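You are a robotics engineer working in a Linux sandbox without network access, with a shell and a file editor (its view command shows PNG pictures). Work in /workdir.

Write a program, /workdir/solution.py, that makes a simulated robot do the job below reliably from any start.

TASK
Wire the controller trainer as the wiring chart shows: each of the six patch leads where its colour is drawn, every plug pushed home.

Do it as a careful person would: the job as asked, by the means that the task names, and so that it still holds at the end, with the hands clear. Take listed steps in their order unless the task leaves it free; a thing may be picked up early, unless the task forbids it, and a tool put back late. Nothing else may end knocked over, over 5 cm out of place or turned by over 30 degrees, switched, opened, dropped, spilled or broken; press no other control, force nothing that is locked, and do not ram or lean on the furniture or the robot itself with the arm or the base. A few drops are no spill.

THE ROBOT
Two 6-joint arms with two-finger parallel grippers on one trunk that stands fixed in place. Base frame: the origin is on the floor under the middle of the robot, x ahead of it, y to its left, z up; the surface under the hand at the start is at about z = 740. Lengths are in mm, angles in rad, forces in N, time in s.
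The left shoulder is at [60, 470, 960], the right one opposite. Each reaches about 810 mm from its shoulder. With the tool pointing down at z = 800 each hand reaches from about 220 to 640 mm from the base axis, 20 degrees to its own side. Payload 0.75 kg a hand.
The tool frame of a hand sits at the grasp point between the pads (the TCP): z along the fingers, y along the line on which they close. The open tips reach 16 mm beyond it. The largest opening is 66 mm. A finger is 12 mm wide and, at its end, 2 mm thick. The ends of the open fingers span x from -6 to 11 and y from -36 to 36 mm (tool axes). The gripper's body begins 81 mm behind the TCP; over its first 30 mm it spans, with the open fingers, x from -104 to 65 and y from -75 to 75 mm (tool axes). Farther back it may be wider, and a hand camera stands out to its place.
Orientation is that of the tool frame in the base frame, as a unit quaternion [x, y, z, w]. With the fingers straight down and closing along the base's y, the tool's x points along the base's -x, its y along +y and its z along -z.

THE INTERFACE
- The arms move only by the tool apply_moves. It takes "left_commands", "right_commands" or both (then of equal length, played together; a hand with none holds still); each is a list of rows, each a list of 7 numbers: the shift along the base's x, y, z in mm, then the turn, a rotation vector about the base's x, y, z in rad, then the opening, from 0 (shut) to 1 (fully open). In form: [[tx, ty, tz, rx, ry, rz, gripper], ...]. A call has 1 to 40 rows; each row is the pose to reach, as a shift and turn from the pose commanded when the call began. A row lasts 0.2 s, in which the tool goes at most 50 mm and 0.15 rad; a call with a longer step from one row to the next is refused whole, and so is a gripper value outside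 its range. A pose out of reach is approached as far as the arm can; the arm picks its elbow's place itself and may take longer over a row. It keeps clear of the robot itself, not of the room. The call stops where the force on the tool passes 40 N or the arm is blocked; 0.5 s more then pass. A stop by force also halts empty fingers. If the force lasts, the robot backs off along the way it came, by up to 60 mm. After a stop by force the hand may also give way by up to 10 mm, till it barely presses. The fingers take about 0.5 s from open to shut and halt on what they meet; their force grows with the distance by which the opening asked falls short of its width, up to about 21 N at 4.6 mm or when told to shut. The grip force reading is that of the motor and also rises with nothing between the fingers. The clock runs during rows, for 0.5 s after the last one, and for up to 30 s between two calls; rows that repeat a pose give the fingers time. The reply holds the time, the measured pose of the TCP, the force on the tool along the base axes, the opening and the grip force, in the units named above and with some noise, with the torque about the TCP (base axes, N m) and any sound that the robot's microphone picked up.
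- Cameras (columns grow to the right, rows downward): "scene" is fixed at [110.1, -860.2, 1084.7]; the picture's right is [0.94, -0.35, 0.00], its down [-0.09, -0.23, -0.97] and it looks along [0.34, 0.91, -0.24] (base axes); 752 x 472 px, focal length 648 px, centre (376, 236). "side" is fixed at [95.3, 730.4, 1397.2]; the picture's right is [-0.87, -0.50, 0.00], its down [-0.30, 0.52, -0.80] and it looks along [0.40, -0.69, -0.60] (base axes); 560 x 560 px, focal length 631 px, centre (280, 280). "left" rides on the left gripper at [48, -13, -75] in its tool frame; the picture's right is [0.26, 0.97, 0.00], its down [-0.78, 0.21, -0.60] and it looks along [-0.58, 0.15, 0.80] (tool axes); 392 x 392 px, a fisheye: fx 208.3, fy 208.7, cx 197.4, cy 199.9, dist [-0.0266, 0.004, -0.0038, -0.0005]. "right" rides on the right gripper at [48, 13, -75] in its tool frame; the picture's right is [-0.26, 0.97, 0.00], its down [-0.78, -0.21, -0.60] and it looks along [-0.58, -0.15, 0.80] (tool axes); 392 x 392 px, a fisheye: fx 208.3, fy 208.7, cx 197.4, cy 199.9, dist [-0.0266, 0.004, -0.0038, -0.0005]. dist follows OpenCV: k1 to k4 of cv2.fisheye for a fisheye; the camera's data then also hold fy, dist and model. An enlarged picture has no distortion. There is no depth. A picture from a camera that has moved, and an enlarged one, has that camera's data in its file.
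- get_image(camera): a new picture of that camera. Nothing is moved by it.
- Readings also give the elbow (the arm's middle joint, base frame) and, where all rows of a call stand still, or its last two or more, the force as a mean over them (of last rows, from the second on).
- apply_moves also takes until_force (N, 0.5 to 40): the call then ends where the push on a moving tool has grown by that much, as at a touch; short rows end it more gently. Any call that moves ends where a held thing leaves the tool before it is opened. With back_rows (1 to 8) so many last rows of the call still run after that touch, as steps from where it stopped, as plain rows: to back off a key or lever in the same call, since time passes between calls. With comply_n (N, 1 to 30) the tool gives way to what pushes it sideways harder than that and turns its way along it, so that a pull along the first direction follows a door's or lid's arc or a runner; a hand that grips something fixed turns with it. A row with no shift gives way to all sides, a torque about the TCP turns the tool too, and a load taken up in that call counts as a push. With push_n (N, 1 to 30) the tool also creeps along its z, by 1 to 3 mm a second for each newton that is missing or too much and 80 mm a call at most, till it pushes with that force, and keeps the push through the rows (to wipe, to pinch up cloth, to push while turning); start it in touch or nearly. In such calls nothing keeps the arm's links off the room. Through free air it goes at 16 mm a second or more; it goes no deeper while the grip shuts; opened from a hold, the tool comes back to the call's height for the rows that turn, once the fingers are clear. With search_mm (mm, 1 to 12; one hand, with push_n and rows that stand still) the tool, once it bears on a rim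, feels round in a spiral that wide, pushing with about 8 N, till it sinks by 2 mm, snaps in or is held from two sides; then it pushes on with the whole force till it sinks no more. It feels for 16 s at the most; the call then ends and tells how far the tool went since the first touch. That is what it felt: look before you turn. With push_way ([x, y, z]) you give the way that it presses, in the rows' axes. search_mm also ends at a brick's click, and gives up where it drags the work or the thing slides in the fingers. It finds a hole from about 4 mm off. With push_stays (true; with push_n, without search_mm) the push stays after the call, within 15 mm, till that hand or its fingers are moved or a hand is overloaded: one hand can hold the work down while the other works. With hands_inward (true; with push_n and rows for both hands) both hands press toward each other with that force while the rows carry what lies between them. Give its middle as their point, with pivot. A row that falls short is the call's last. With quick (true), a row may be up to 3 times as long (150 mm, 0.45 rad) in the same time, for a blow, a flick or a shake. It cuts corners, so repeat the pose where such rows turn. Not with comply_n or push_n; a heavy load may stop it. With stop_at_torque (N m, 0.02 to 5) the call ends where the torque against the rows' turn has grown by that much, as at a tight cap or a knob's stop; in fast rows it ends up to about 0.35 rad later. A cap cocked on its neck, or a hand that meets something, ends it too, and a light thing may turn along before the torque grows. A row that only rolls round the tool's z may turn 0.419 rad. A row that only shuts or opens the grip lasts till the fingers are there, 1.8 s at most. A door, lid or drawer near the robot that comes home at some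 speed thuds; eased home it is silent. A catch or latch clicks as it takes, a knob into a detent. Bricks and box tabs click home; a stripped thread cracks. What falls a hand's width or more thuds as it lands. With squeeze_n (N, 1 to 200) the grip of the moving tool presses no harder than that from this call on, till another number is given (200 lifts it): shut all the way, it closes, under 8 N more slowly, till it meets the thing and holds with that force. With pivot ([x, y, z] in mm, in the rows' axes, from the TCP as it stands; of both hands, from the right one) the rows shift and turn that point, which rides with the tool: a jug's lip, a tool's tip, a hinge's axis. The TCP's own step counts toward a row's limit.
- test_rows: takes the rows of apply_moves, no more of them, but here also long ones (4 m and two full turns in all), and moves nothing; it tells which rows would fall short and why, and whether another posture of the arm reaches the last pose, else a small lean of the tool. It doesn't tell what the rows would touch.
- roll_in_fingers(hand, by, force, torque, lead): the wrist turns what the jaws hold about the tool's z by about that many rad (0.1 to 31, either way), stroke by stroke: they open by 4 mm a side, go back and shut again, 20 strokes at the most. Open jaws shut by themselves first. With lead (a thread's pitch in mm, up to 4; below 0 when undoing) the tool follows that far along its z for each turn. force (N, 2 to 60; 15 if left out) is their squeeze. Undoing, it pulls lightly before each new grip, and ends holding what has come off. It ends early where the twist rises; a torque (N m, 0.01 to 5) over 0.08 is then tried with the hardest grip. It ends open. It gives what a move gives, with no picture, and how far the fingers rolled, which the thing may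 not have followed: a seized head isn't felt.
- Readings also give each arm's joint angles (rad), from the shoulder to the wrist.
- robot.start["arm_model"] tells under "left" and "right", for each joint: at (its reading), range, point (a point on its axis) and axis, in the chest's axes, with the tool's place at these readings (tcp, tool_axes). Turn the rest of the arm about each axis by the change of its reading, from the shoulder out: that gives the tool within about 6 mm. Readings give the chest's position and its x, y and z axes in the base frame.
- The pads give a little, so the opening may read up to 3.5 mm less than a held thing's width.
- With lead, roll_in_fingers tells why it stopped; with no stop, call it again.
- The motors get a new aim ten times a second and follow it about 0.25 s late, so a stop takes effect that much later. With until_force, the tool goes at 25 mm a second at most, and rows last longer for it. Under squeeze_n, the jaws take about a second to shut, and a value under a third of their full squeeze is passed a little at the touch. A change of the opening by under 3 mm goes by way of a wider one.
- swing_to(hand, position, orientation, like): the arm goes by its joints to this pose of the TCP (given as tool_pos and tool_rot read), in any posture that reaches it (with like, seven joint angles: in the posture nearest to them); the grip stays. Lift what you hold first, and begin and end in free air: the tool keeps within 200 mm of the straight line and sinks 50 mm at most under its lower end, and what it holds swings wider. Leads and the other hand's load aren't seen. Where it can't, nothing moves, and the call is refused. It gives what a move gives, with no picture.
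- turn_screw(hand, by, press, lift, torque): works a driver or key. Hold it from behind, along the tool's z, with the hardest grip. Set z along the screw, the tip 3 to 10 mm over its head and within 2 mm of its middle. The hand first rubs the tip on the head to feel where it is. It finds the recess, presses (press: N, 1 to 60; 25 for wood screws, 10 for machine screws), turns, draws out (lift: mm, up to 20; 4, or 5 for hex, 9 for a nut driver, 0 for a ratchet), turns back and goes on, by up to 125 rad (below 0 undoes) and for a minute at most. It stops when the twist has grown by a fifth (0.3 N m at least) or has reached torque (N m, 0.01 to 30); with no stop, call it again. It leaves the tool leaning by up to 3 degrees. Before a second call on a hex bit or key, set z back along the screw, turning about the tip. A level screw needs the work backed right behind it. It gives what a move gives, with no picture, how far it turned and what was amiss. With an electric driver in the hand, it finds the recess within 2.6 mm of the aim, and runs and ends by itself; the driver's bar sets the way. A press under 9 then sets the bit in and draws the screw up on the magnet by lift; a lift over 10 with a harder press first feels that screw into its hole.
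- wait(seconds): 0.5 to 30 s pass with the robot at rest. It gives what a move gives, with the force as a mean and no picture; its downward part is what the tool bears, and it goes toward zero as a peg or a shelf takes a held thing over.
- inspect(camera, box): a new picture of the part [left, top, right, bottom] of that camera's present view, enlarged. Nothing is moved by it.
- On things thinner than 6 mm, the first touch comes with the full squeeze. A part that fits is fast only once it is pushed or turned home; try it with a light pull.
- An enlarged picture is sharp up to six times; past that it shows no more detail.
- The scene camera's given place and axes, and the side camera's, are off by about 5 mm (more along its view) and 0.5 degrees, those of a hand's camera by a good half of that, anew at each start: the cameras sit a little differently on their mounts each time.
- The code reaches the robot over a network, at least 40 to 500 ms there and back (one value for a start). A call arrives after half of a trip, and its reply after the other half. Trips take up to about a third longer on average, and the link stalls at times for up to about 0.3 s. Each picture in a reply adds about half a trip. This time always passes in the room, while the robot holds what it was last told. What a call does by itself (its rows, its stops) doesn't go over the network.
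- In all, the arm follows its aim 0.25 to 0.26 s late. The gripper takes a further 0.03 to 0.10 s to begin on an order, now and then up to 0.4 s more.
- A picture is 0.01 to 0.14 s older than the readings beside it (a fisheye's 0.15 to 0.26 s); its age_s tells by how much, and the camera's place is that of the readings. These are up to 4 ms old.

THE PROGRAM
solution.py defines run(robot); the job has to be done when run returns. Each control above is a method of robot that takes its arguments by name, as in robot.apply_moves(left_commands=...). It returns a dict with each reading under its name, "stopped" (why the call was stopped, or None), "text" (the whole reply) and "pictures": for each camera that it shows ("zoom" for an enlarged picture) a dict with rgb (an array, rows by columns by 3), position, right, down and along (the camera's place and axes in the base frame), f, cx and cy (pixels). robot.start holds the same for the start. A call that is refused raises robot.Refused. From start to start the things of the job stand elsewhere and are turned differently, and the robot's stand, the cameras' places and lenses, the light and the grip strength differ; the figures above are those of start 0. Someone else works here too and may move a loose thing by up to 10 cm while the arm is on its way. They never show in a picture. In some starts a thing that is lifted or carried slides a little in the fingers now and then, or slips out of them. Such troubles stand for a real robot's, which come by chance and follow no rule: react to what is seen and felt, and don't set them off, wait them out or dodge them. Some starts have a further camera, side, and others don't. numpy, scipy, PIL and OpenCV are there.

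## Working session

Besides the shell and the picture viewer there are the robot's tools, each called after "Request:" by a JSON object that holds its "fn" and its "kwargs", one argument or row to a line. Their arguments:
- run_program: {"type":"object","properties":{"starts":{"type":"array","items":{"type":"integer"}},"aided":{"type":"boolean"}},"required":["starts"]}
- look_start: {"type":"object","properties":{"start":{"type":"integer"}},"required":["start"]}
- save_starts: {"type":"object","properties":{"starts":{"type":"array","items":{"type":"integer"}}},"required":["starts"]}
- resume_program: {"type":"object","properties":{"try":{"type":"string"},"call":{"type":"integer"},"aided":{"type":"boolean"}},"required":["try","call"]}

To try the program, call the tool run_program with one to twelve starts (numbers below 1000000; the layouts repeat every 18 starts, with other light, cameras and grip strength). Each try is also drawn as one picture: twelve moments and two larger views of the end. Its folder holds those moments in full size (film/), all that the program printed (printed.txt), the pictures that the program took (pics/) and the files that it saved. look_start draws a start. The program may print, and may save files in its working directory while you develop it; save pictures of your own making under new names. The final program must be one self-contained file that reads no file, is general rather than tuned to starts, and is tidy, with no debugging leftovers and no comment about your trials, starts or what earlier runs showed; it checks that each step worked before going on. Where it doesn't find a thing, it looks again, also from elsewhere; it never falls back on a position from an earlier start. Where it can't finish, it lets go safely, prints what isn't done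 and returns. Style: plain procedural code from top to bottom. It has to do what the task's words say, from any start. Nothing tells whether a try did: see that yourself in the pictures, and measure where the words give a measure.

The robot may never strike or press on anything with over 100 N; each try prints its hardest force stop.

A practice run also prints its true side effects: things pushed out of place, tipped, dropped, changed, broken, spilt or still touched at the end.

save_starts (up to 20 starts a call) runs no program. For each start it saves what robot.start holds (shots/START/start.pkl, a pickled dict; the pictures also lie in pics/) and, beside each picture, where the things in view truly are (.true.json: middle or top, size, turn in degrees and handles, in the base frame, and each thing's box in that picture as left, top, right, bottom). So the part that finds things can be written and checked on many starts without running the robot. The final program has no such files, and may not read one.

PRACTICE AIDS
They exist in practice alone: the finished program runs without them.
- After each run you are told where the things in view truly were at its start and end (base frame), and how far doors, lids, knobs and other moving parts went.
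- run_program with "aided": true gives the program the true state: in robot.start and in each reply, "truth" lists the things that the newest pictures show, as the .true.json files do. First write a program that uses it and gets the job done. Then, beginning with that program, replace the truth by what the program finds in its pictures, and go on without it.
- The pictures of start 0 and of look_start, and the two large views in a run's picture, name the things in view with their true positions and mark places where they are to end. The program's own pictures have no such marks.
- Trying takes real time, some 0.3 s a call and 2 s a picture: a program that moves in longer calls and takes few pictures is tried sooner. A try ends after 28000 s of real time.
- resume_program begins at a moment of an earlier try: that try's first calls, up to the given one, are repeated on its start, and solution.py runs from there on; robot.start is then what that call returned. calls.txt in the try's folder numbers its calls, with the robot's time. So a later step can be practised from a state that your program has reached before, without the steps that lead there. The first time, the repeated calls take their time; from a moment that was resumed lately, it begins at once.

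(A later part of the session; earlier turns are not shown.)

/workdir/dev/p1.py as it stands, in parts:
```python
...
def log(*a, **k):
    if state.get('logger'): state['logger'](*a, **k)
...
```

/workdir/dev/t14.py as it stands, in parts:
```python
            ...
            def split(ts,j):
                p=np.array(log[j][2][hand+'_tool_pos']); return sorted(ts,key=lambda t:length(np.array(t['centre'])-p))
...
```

Request:
{"fn": "run_program", "kwargs": {
  "starts": [108,109,110,111,112,113,114,115,116,117,118,119]
}}

```text
start 108: the program ran to its end; ended at 1860 s after 923 calls; force stops 0; side effects: none; picture: runs/029_start108/film.png
truly, at the start (base frame, mm): red patch lead middle [368.0, -323.0, 742.0]; red plug middle [447.0, -251.0, 746.0], turned -59.0 degrees; red plug middle [483.0, -278.0, 746.0], turned -62.0 degrees; blue patch lead middle [468.0, 337.0, 742.0]; blue plug middle [566.0, 371.0, 746.0], turned -84.0 degrees; blue plug middle [595.0, 330.0, 746.0], turned -84.0 degrees; black patch lead middle [422.0, -152.0, 742.0]; black plug middle [524.0, -172.0, 746.0], turned -116.0 degrees; black plug middle [527.0, -221.0, 746.0], turned -116.0 degrees; yellow patch lead middle [334.0, 186.0, 742.0]; yellow plug middle [427.0, 232.0, 746.0], turned -76.0 degrees; yellow plug middle [460.0, 196.0, 746.0], turned -76.0 degrees; green patch lead middle [411.0, 262.0, 742.0]; green plug middle [510.0, 279.0, 746.0], turned -86.0 degrees; green plug middle [537.0, 237.0, 746.0], turned -86.0 degrees; white patch lead middle [400.0, -366.0, 757.0]
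truly, at the end (base frame, mm): red patch lead middle [459.0, 172.0, 814.0]; red plug middle [524.0, 146.0, 805.0], turned 1.0 degrees; red plug middle [432.0, 157.0, 805.0], turned -69.0 degrees; blue patch lead middle [481.0, 83.0, 825.0]; blue plug middle [519.0, 104.0, 805.0], turned 1.0 degrees; blue plug middle [417.0, 32.0, 805.0], turned -96.0 degrees; black patch lead middle [434.0, 43.0, 831.0]; black plug middle [427.0, 115.0, 805.0], turned 107.0 degrees; black plug middle [508.0, 21.0, 805.0], turned 157.0 degrees; yellow patch lead middle [457.0, 17.0, 831.0]; yellow plug middle [422.0, 74.0, 804.0], turned -140.0 degrees; yellow plug middle [513.0, 62.0, 805.0], turned 67.0 degrees; green patch lead middle [487.0, 1.0, 866.0]; green plug middle [411.0, -10.0, 805.0], turned -137.0 degrees; green plug middle [498.0, -63.0, 805.0], turned -4.0 degrees; white patch lead middle [420.0, 10.0, 830.0]
All six leads are plugged in as the chart shows.

start 109: the program ran to its end; ended at 2095 s after 1135 calls; force stops 0; side effects: none; picture: runs/029_start109/film.png
truly, at the start (base frame, mm): red patch lead middle [302.0, -269.0, 743.0]; red plug middle [400.0, -234.0, 746.0], turned -82.0 degrees; red plug middle [428.0, -273.0, 746.0], turned -85.0 degrees; blue patch lead middle [437.0, 350.0, 742.0]; blue plug middle [526.0, 373.0, 746.0], turned -67.0 degrees; blue plug middle [565.0, 343.0, 746.0], turned -67.0 degrees; black patch lead middle [379.0, -157.0, 742.0]; black plug middle [482.0, -168.0, 746.0], turned -109.0 degrees; black plug middle [491.0, -216.0, 746.0], turned -109.0 degrees; yellow patch lead middle [271.0, 228.0, 742.0]; yellow plug middle [375.0, 236.0, 746.0], turned -98.0 degrees; yellow plug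 middle [392.0, 190.0, 746.0], turned -98.0 degrees; green patch lead middle [308.0, 327.0, 742.0]; green plug middle [411.0, 332.0, 746.0], turned -100.0 degrees; green plug middle [427.0, 286.0, 746.0], turned -100.0 degrees; white patch lead middle [352.0, -321.0, 743.0]
truly, at the end (base frame, mm): red patch lead middle [460.0, 130.0, 831.0]; red plug middle [455.0, 124.0, 804.0], turned 115.0 degrees; red plug middle [363.0, 124.0, 805.0], turned 84.0 degrees; blue patch lead middle [397.0, 41.0, 831.0]; blue plug middle [456.0, 82.0, 805.0], turned -13.0 degrees; blue plug middle [364.0, -2.0, 805.0], turned -44.0 degrees; black patch lead middle [376.0, 25.0, 846.0]; black plug middle [363.0, 82.0, 805.0], turned 43.0 degrees; black plug middle [456.0, -2.0, 805.0], turned -177.0 degrees; yellow patch lead middle [381.0, 19.0, 837.0]; yellow plug middle [456.0, 40.0, 805.0], turned -5.0 degrees; yellow plug middle [364.0, 40.0, 805.0], turned -36.0 degrees; green patch lead middle [456.0, -30.0, 845.0]; green plug middle [457.0, -86.0, 805.0], turned -165.0 degrees; green plug middle [364.0, -44.0, 805.0], turned 46.0 degrees; white patch lead middle [367.0, -24.0, 816.0]
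All six leads are plugged in as the chart shows.

start 110: the program ran to its end; ended at 2060 s after 981 calls; force stops 0; side effects: none; picture: runs/029_start110/film.png
truly, at the start (base frame, mm): red patch lead middle [294.0, -388.0, 742.0]; red plug middle [363.0, -311.0, 746.0], turned -54.0 degrees; red plug middle [407.0, -332.0, 746.0], turned -54.0 degrees; blue patch lead middle [490.0, 286.0, 742.0]; blue plug middle [566.0, 285.0, 746.0], turned -58.0 degrees; blue plug middle [609.0, 261.0, 746.0], turned -58.0 degrees; black patch lead middle [415.0, -220.0, 742.0]; black plug middle [518.0, -214.0, 746.0], turned -99.0 degrees; black plug middle [535.0, -260.0, 746.0], turned -99.0 degrees; yellow patch lead middle [296.0, 166.0, 742.0]; yellow plug middle [392.0, 204.0, 746.0], turned -81.0 degrees; yellow plug middle [423.0, 165.0, 746.0], turned -81.0 degrees; green patch lead middle [389.0, 233.0, 742.0]; green plug middle [485.0, 267.0, 746.0], turned -80.0 degrees; green plug middle [517.0, 229.0, 746.0], turned -80.0 degrees; white patch lead middle [386.0, -370.0, 747.0]
truly, at the end (base frame, mm): red patch lead middle [452.0, 67.0, 830.0]; red plug middle [403.0, 52.0, 805.0], turned 94.0 degrees; red plug middle [493.0, 70.0, 805.0], turned 14.0 degrees; blue patch lead middle [423.0, -17.0, 838.0]; blue plug middle [501.0, 29.0, 805.0], turned 19.0 degrees; blue plug middle [427.0, -71.0, 805.0], turned 155.0 degrees; black patch lead middle [475.0, 16.0, 880.0]; black plug middle [411.0, 11.0, 805.0], turned 131.0 degrees; black plug middle [518.0, -53.0, 805.0], turned 171.0 degrees; yellow patch lead middle [488.0, -70.0, 830.0]; yellow plug middle [509.0, -12.0, 805.0], turned 59.0 degrees; yellow plug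 middle [419.0, -30.0, 805.0], turned 60.0 degrees; green patch lead middle [522.0, -158.0, 817.0]; green plug middle [534.0, -136.0, 805.0], turned 175.0 degrees; green plug middle [435.0, -113.0, 805.0], turned 55.0 degrees; white patch lead middle [455.0, -109.0, 828.0]
All six leads are plugged in as the chart shows.

start 111: the program ran to its end; ended at 1623 s after 805 calls; force stops 0; side effects: none; picture: runs/029_start111/film.png
truly, at the start (base frame, mm): red patch lead middle [470.0, -289.0, 744.0]; red plug middle [558.0, -238.0, 746.0], turned -74.0 degrees; red plug middle [596.0, -267.0, 746.0], turned -76.0 degrees; blue patch lead middle [297.0, 342.0, 742.0]; blue plug middle [387.0, 395.0, 746.0], turned -72.0 degrees; blue plug middle [423.0, 361.0, 746.0], turned -72.0 degrees; black patch lead middle [302.0, -178.0, 742.0]; black plug middle [399.0, -144.0, 746.0], turned -83.0 degrees; black plug middle [428.0, -183.0, 746.0], turned -83.0 degrees; yellow patch lead middle [318.0, 214.0, 742.0]; yellow plug middle [416.0, 249.0, 746.0], turned -83.0 degrees; yellow plug middle [444.0, 210.0, 746.0], turned -83.0 degrees; green patch lead middle [416.0, 283.0, 742.0]; green plug middle [511.0, 325.0, 746.0], turned -78.0 degrees; green plug middle [543.0, 288.0, 746.0], turned -78.0 degrees; white patch lead middle [503.0, -335.0, 742.0]
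truly, at the end (base frame, mm): red patch lead middle [498.0, 159.0, 812.0]; red plug middle [512.0, 137.0, 805.0], turned -1.0 degrees; red plug middle [420.0, 140.0, 805.0], turned -63.0 degrees; blue patch lead middle [475.0, 92.0, 832.0]; blue plug middle [510.0, 95.0, 805.0], turned 0.0 degrees; blue plug middle [416.0, 14.0, 805.0], turned 48.0 degrees; black patch lead middle [489.0, 93.0, 836.0]; black plug middle [419.0, 98.0, 805.0], turned 105.0 degrees; black plug middle [508.0, 12.0, 805.0], turned 165.0 degrees; yellow patch lead middle [443.0, 3.0, 831.0]; yellow plug middle [417.0, 56.0, 805.0], turned 148.0 degrees; yellow plug middle [509.0, 54.0, 805.0], turned 10.0 degrees; green patch lead middle [496.0, -84.0, 822.0]; green plug middle [505.0, -72.0, 805.0], turned -178.0 degrees; green plug middle [414.0, -28.0, 805.0], turned 46.0 degrees; white patch lead middle [424.0, -10.0, 824.0]
All six leads are plugged in as the chart shows.

start 112: the program ran to its end; ended at 1169 s after 638 calls; force stops 0; side effects: none; picture: runs/029_start112/film.png
truly, at the start (base frame, mm): red patch lead middle [256.0, -202.0, 742.0]; red plug middle [359.0, -193.0, 746.0], turned -98.0 degrees; red plug middle [377.0, -239.0, 746.0], turned -98.0 degrees; blue patch lead middle [428.0, 387.0, 742.0]; blue plug middle [528.0, 365.0, 746.0], turned -112.0 degrees; blue plug middle [534.0, 316.0, 746.0], turned -112.0 degrees; black patch lead middle [264.0, -129.0, 742.0]; black plug middle [366.0, -110.0, 746.0], turned -92.0 degrees; black plug middle [388.0, -154.0, 746.0], turned -92.0 degrees; yellow patch lead middle [337.0, 273.0, 742.0]; yellow plug middle [436.0, 301.0, 746.0], turned -87.0 degrees; yellow plug middle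 [463.0, 259.0, 746.0], turned -87.0 degrees; green patch lead middle [265.0, 384.0, 742.0]; green plug middle [368.0, 383.0, 746.0], turned -103.0 degrees; green plug middle [382.0, 336.0, 746.0], turned -103.0 degrees; white patch lead middle [286.0, -358.0, 742.0]
truly, at the end (base frame, mm): red patch lead middle [454.0, 351.0, 747.0]; red plug middle [575.0, 333.0, 746.0], turned 156.0 degrees; red plug middle [271.0, 360.0, 746.0], turned 102.0 degrees; blue patch lead middle [361.0, 172.0, 859.0]; blue plug middle [420.0, 213.0, 805.0], turned -75.0 degrees; blue plug middle [303.0, 244.0, 805.0], turned -50.0 degrees; black patch lead middle [410.0, 245.0, 838.0]; black plug middle [370.0, 288.0, 805.0], turned 5.0 degrees; black plug middle [346.0, 170.0, 805.0], turned 81.0 degrees; yellow patch lead middle [336.0, 180.0, 821.0]; yellow plug middle [384.0, 189.0, 805.0], turned 35.0 degrees; yellow plug middle [335.0, 267.0, 804.0], turned -53.0 degrees; green patch lead middle [276.0, 386.0, 742.0]; green plug middle [370.0, 386.0, 746.0], turned -100.0 degrees; green plug middle [406.0, 374.0, 746.0], turned -91.0 degrees; white patch lead middle [276.0, 218.0, 886.0]
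Not done: no red plug is surely home in socket 1; no red plug is surely home in socket 7; no blue plug is surely home in socket 2; no blue plug is surely home in socket 10; no yellow plug is surely home in socket 3; no yellow plug is surely home in socket 9; no black plug is surely home in socket 4; no black plug is surely home in socket 8; no white plug is surely home in socket 5; no white plug is surely home in socket 12; no green plug is surely home in socket 6; no green plug is surely home in socket 11; the finished wiring could not be checked by eye

start 113: the program ran to its end; ended at 2009 s after 926 calls; force stops 0; side effects: none; picture: runs/029_start113/film.png
truly, at the start (base frame, mm): red patch lead middle [389.0, -412.0, 742.0]; red plug middle [489.0, -384.0, 746.0], turned -87.0 degrees; red plug middle [515.0, -426.0, 746.0], turned -87.0 degrees; blue patch lead middle [445.0, 175.0, 742.0]; blue plug middle [521.0, 245.0, 746.0], turned -60.0 degrees; blue plug middle [564.0, 220.0, 746.0], turned -60.0 degrees; black patch lead middle [449.0, -356.0, 742.0]; black plug middle [547.0, -324.0, 746.0], turned -84.0 degrees; black plug middle [576.0, -364.0, 746.0], turned -84.0 degrees; yellow patch lead middle [353.0, 28.0, 743.0]; yellow plug middle [437.0, 90.0, 746.0], turned -66.0 degrees; yellow plug middle [476.0, 60.0, 746.0], turned -67.0 degrees; green patch lead middle [392.0, 67.0, 742.0]; green plug middle [456.0, 140.0, 746.0], turned -58.0 degrees; green plug middle [511.0, 124.0, 746.0], turned -56.0 degrees; white patch lead middle [454.0, -598.0, 742.0]
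truly, at the end (base frame, mm): red patch lead middle [502.0, -31.0, 824.0]; red plug middle [449.0, -15.0, 805.0], turned 143.0 degrees; red plug middle [539.0, -35.0, 805.0], turned 44.0 degrees; blue patch lead middle [456.0, -66.0, 833.0]; blue plug middle [530.0, -76.0, 805.0], turned 16.0 degrees; blue plug middle [422.0, -138.0, 805.0], turned 133.0 degrees; black patch lead middle [506.0, -82.0, 852.0]; black plug middle [440.0, -56.0, 805.0], turned -152.0 degrees; black plug middle [511.0, -158.0, 805.0], turned 175.0 degrees; yellow patch lead middle [469.0, -167.0, 829.0]; yellow plug middle [520.0, -117.0, 805.0], turned 84.0 degrees; yellow plug middle [431.0, -97.0, 805.0], turned -111.0 degrees; green patch lead middle [473.0, -158.0, 872.0]; green plug middle [412.0, -179.0, 805.0], turned 170.0 degrees; green plug middle [493.0, -240.0, 805.0], turned 21.0 degrees; white patch lead middle [419.0, -164.0, 829.0]
All six leads are plugged in as the chart shows.

start 114: the program ran to its end; ended at 1637 s after 832 calls; force stops 0; side effects: none; picture: runs/029_start114/film.png
truly, at the start (base frame, mm): red patch lead middle [424.0, -261.0, 742.0]; red plug middle [527.0, -248.0, 746.0], turned -96.0 degrees; red plug middle [546.0, -293.0, 746.0], turned -96.0 degrees; blue patch lead middle [470.0, 450.0, 742.0]; blue plug middle [573.0, 438.0, 746.0], turned -110.0 degrees; blue plug middle [581.0, 389.0, 746.0], turned -110.0 degrees; black patch lead middle [274.0, -218.0, 742.0]; black plug middle [352.0, -150.0, 746.0], turned -62.0 degrees; black plug middle [394.0, -176.0, 746.0], turned -62.0 degrees; yellow patch lead middle [331.0, 182.0, 742.0]; yellow plug middle [416.0, 242.0, 746.0], turned -68.0 degrees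; yellow plug middle [454.0, 212.0, 746.0], turned -68.0 degrees; green patch lead middle [434.0, 354.0, 742.0]; green plug middle [531.0, 320.0, 746.0], turned -122.0 degrees; green plug middle [529.0, 271.0, 746.0], turned -122.0 degrees; white patch lead middle [411.0, -384.0, 742.0]
truly, at the end (base frame, mm): red patch lead middle [413.0, 153.0, 821.0]; red plug middle [346.0, 127.0, 805.0], turned 31.0 degrees; red plug middle [438.0, 136.0, 805.0], turned -29.0 degrees; blue patch lead middle [372.0, 87.0, 829.0]; blue plug middle [442.0, 94.0, 805.0], turned -21.0 degrees; blue plug middle [357.0, 2.0, 805.0], turned 58.0 degrees; black patch lead middle [409.0, 67.0, 858.0]; black plug middle [350.0, 86.0, 805.0], turned 92.0 degrees; black plug middle [449.0, 10.0, 805.0], turned 176.0 degrees; yellow patch lead middle [418.0, -2.0, 825.0]; yellow plug middle [445.0, 52.0, 805.0], turned 98.0 degrees; yellow plug middle [354.0, 44.0, 805.0], turned -30.0 degrees; green patch lead middle [454.0, -82.0, 828.0]; green plug middle [456.0, -74.0, 805.0], turned -164.0 degrees; green plug middle [361.0, -40.0, 805.0], turned 52.0 degrees; white patch lead middle [414.0, -44.0, 817.0]
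All six leads are plugged in as the chart shows.

start 115: the program ran to its end; ended at 2103 s after 918 calls; force stops 0; side effects: none; picture: runs/029_start115/film.png
truly, at the start (base frame, mm): red patch lead middle [274.0, -164.0, 742.0]; red plug middle [376.0, -182.0, 746.0], turned -113.0 degrees; red plug middle [381.0, -231.0, 746.0], turned -113.0 degrees; blue patch lead middle [396.0, 451.0, 742.0]; blue plug middle [498.0, 480.0, 746.0], turned -86.0 degrees; blue plug middle [519.0, 441.0, 746.0], turned -86.0 degrees; black patch lead middle [462.0, -150.0, 742.0]; black plug middle [555.0, -105.0, 746.0], turned -77.0 degrees; black plug middle [588.0, -142.0, 746.0], turned -77.0 degrees; yellow patch lead middle [362.0, 255.0, 742.0]; yellow plug middle [462.0, 284.0, 746.0], turned -87.0 degrees; yellow plug middle [488.0, 242.0, 746.0], turned -87.0 degrees; green patch lead middle [450.0, 379.0, 743.0]; green plug middle [547.0, 344.0, 746.0], turned -122.0 degrees; green plug middle [544.0, 294.0, 746.0], turned -123.0 degrees; white patch lead middle [431.0, -280.0, 742.0]
truly, at the end (base frame, mm): red patch lead middle [455.0, 169.0, 831.0]; red plug middle [405.0, 169.0, 805.0], turned 79.0 degrees; red plug middle [496.0, 181.0, 805.0], turned -14.0 degrees; blue patch lead middle [503.0, 64.0, 871.0]; blue plug middle [502.0, 140.0, 805.0], turned -2.0 degrees; blue plug middle [421.0, 44.0, 805.0], turned -30.0 degrees; black patch lead middle [471.0, 105.0, 858.0]; black plug middle [410.0, 128.0, 805.0], turned 106.0 degrees; black plug middle [513.0, 56.0, 805.0], turned 162.0 degrees; yellow patch lead middle [483.0, 42.0, 825.0]; yellow plug middle [507.0, 98.0, 805.0], turned 100.0 degrees; yellow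 plug middle [416.0, 86.0, 805.0], turned -25.0 degrees; green patch lead middle [468.0, -47.0, 826.0]; green plug middle [427.0, 3.0, 805.0], turned 143.0 degrees; green plug middle [524.0, -27.0, 805.0], turned -18.0 degrees; white patch lead middle [510.0, -36.0, 854.0]
All six leads are plugged in as the chart shows.

start 116: the program ran to its end; ended at 1861 s after 971 calls; force stops 0; side effects: none; picture: runs/029_start116/film.png
truly, at the start (base frame, mm): red patch lead middle [442.0, -403.0, 744.0]; red plug middle [522.0, -338.0, 746.0], turned -62.0 degrees; red plug middle [564.0, -368.0, 746.0], turned -66.0 degrees; blue patch lead middle [348.0, 333.0, 742.0]; blue plug middle [451.0, 346.0, 746.0], turned -95.0 degrees; blue plug middle [471.0, 301.0, 746.0], turned -95.0 degrees; black patch lead middle [286.0, -350.0, 742.0]; black plug middle [360.0, -278.0, 746.0], turned -58.0 degrees; black plug middle [403.0, -302.0, 746.0], turned -58.0 degrees; yellow patch lead middle [341.0, 118.0, 742.0]; yellow plug middle [442.0, 142.0, 746.0], turned -89.0 degrees; yellow plug middle [466.0, 99.0, 746.0], turned -89.0 degrees; green patch lead middle [456.0, 192.0, 742.0]; green plug middle [549.0, 238.0, 746.0], turned -76.0 degrees; green plug middle [582.0, 202.0, 746.0], turned -76.0 degrees; white patch lead middle [464.0, -409.0, 743.0]
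truly, at the end (base frame, mm): red patch lead middle [525.0, 47.0, 854.0]; red plug middle [513.0, 42.0, 804.0], turned 52.0 degrees; red plug middle [421.0, 42.0, 805.0], turned -156.0 degrees; blue patch lead middle [423.0, -6.0, 848.0]; blue plug middle [513.0, 0.0, 805.0], turned 9.0 degrees; blue plug middle [421.0, -84.0, 805.0], turned -77.0 degrees; black patch lead middle [492.0, -5.0, 879.0]; black plug middle [421.0, 0.0, 805.0], turned -118.0 degrees; black plug middle [513.0, -84.0, 805.0], turned 174.0 degrees; yellow patch lead middle [423.0, -18.0, 828.0]; yellow plug middle [513.0, -42.0, 805.0], turned 61.0 degrees; yellow plug middle [421.0, -42.0, 805.0], turned -30.0 degrees; green patch lead middle [505.0, -180.0, 822.0]; green plug middle [513.0, -168.0, 805.0], turned -175.0 degrees; green plug middle [421.0, -126.0, 805.0], turned 45.0 degrees; white patch lead middle [426.0, -106.0, 817.0]
All six leads are plugged in as the chart shows.

start 117: the program ran to its end; ended at 1737 s after 880 calls; force stops 0; side effects: none; picture: runs/029_start117/film.png
truly, at the start (base frame, mm): red patch lead middle [278.0, -293.0, 742.0]; red plug middle [365.0, -237.0, 746.0], turned -70.0 degrees; red plug middle [402.0, -270.0, 746.0], turned -70.0 degrees; blue patch lead middle [458.0, 318.0, 742.0]; blue plug middle [539.0, 345.0, 746.0], turned -55.0 degrees; blue plug middle [583.0, 323.0, 746.0], turned -55.0 degrees; black patch lead middle [344.0, -207.0, 742.0]; black plug middle [441.0, -171.0, 746.0], turned -82.0 degrees; black plug middle [470.0, -210.0, 746.0], turned -82.0 degrees; yellow patch lead middle [397.0, 218.0, 742.0]; yellow plug middle [500.0, 232.0, 746.0], turned -95.0 degrees; yellow plug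 middle [521.0, 187.0, 746.0], turned -95.0 degrees; green patch lead middle [305.0, 237.0, 743.0]; green plug middle [386.0, 299.0, 746.0], turned -64.0 degrees; green plug middle [426.0, 273.0, 746.0], turned -67.0 degrees; white patch lead middle [374.0, -421.0, 742.0]
truly, at the end (base frame, mm): red patch lead middle [429.0, 104.0, 819.0]; red plug middle [360.0, 122.0, 805.0], turned 132.0 degrees; red plug middle [452.0, 116.0, 805.0], turned -20.0 degrees; blue patch lead middle [391.0, 54.0, 825.0]; blue plug middle [450.0, 74.0, 805.0], turned -17.0 degrees; blue plug middle [352.0, -4.0, 805.0], turned 90.0 degrees; black patch lead middle [357.0, 18.0, 829.0]; black plug middle [358.0, 80.0, 805.0], turned -138.0 degrees; black plug middle [444.0, -10.0, 805.0], turned -174.0 degrees; yellow patch lead middle [412.0, -16.0, 825.0]; yellow plug middle [447.0, 32.0, 805.0], turned 90.0 degrees; yellow plug middle [355.0, 38.0, 805.0], turned -79.0 degrees; green patch lead middle [438.0, -30.0, 860.0]; green plug middle [439.0, -93.0, 805.0], turned -155.0 degrees; green plug middle [349.0, -46.0, 805.0], turned 87.0 degrees; white patch lead middle [351.0, -33.0, 827.0]
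All six leads are plugged in as the chart shows.

start 118: the program ran to its end; ended at 1891 s after 853 calls; force stops 0; side effects: none; picture: runs/029_start118/film.png
truly, at the start (base frame, mm): red patch lead middle [382.0, -286.0, 742.0]; red plug middle [478.0, -249.0, 746.0], turned -82.0 degrees; red plug middle [508.0, -288.0, 746.0], turned -82.0 degrees; blue patch lead middle [502.0, 415.0, 742.0]; blue plug middle [596.0, 372.0, 746.0], turned -128.0 degrees; blue plug middle [588.0, 323.0, 746.0], turned -128.0 degrees; black patch lead middle [272.0, -212.0, 742.0]; black plug middle [361.0, -159.0, 746.0], turned -72.0 degrees; black plug middle [397.0, -193.0, 746.0], turned -72.0 degrees; yellow patch lead middle [386.0, 206.0, 742.0]; yellow plug middle [484.0, 237.0, 746.0], turned -85.0 degrees; yellow plug middle [512.0, 196.0, 746.0], turned -85.0 degrees; green patch lead middle [303.0, 266.0, 742.0]; green plug middle [397.0, 309.0, 746.0], turned -78.0 degrees; green plug middle [430.0, 272.0, 746.0], turned -78.0 degrees; white patch lead middle [351.0, -347.0, 742.0]
truly, at the end (base frame, mm): red patch lead middle [468.0, 87.0, 895.0]; red plug middle [490.0, 118.0, 805.0], turned -10.0 degrees; red plug middle [398.0, 117.0, 805.0], turned -104.0 degrees; blue patch lead middle [437.0, 82.0, 828.0]; blue plug middle [491.0, 76.0, 805.0], turned -2.0 degrees; blue plug middle [399.0, -9.0, 805.0], turned 98.0 degrees; black patch lead middle [469.0, 75.0, 846.0]; black plug middle [399.0, 75.0, 805.0], turned 111.0 degrees; black plug middle [491.0, -8.0, 805.0], turned 167.0 degrees; yellow patch lead middle [460.0, -19.0, 825.0]; yellow plug middle [491.0, 34.0, 805.0], turned 84.0 degrees; yellow plug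 middle [399.0, 33.0, 805.0], turned -48.0 degrees; green patch lead middle [490.0, -35.0, 847.0]; green plug middle [492.0, -92.0, 805.0], turned -173.0 degrees; green plug middle [400.0, -51.0, 805.0], turned 4.0 degrees; white patch lead middle [416.0, -20.0, 836.0]
All six leads are plugged in as the chart shows.

start 119: the program ran to its end; ended at 1659 s after 860 calls; force stops 0; side effects: none; picture: runs/029_start119/film.png
truly, at the start (base frame, mm): red patch lead middle [523.0, -421.0, 742.0]; red plug middle [597.0, -352.0, 746.0], turned -54.0 degrees; red plug middle [641.0, -373.0, 746.0], turned -54.0 degrees; blue patch lead middle [413.0, 346.0, 743.0]; blue plug middle [517.0, 349.0, 746.0], turned -101.0 degrees; blue plug middle [533.0, 303.0, 746.0], turned -101.0 degrees; black patch lead middle [319.0, -279.0, 742.0]; black plug middle [421.0, -261.0, 746.0], turned -93.0 degrees; black plug middle [443.0, -305.0, 746.0], turned -93.0 degrees; yellow patch lead middle [319.0, 86.0, 742.0]; yellow plug middle [409.0, 136.0, 746.0], turned -74.0 degrees; yellow plug middle [444.0, 101.0, 746.0], turned -74.0 degrees; green patch lead middle [491.0, 289.0, 742.0]; green plug middle [586.0, 248.0, 746.0], turned -126.0 degrees; green plug middle [580.0, 199.0, 746.0], turned -126.0 degrees; white patch lead middle [485.0, -508.0, 742.0]
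truly, at the end (base frame, mm): red patch lead middle [482.0, -6.0, 831.0]; red plug middle [455.0, 9.0, 805.0], turned 45.0 degrees; red plug middle [547.0, 8.0, 805.0], turned 22.0 degrees; blue patch lead middle [464.0, -80.0, 845.0]; blue plug middle [546.0, -34.0, 805.0], turned 18.0 degrees; blue plug middle [453.0, -117.0, 805.0], turned 101.0 degrees; black patch lead middle [457.0, -108.0, 841.0]; black plug middle [454.0, -33.0, 805.0], turned -135.0 degrees; black plug middle [545.0, -118.0, 805.0], turned 168.0 degrees; yellow patch lead middle [510.0, -133.0, 835.0]; yellow plug middle [545.0, -76.0, 805.0], turned 37.0 degrees; yellow plug middle [453.0, -75.0, 805.0], turned -60.0 degrees; green patch lead middle [511.0, -185.0, 823.0]; green plug middle [452.0, -159.0, 805.0], turned -177.0 degrees; green plug middle [543.0, -202.0, 805.0], turned 2.0 degrees; white patch lead middle [466.0, -138.0, 868.0]
All six leads are plugged in as the chart shows.
```

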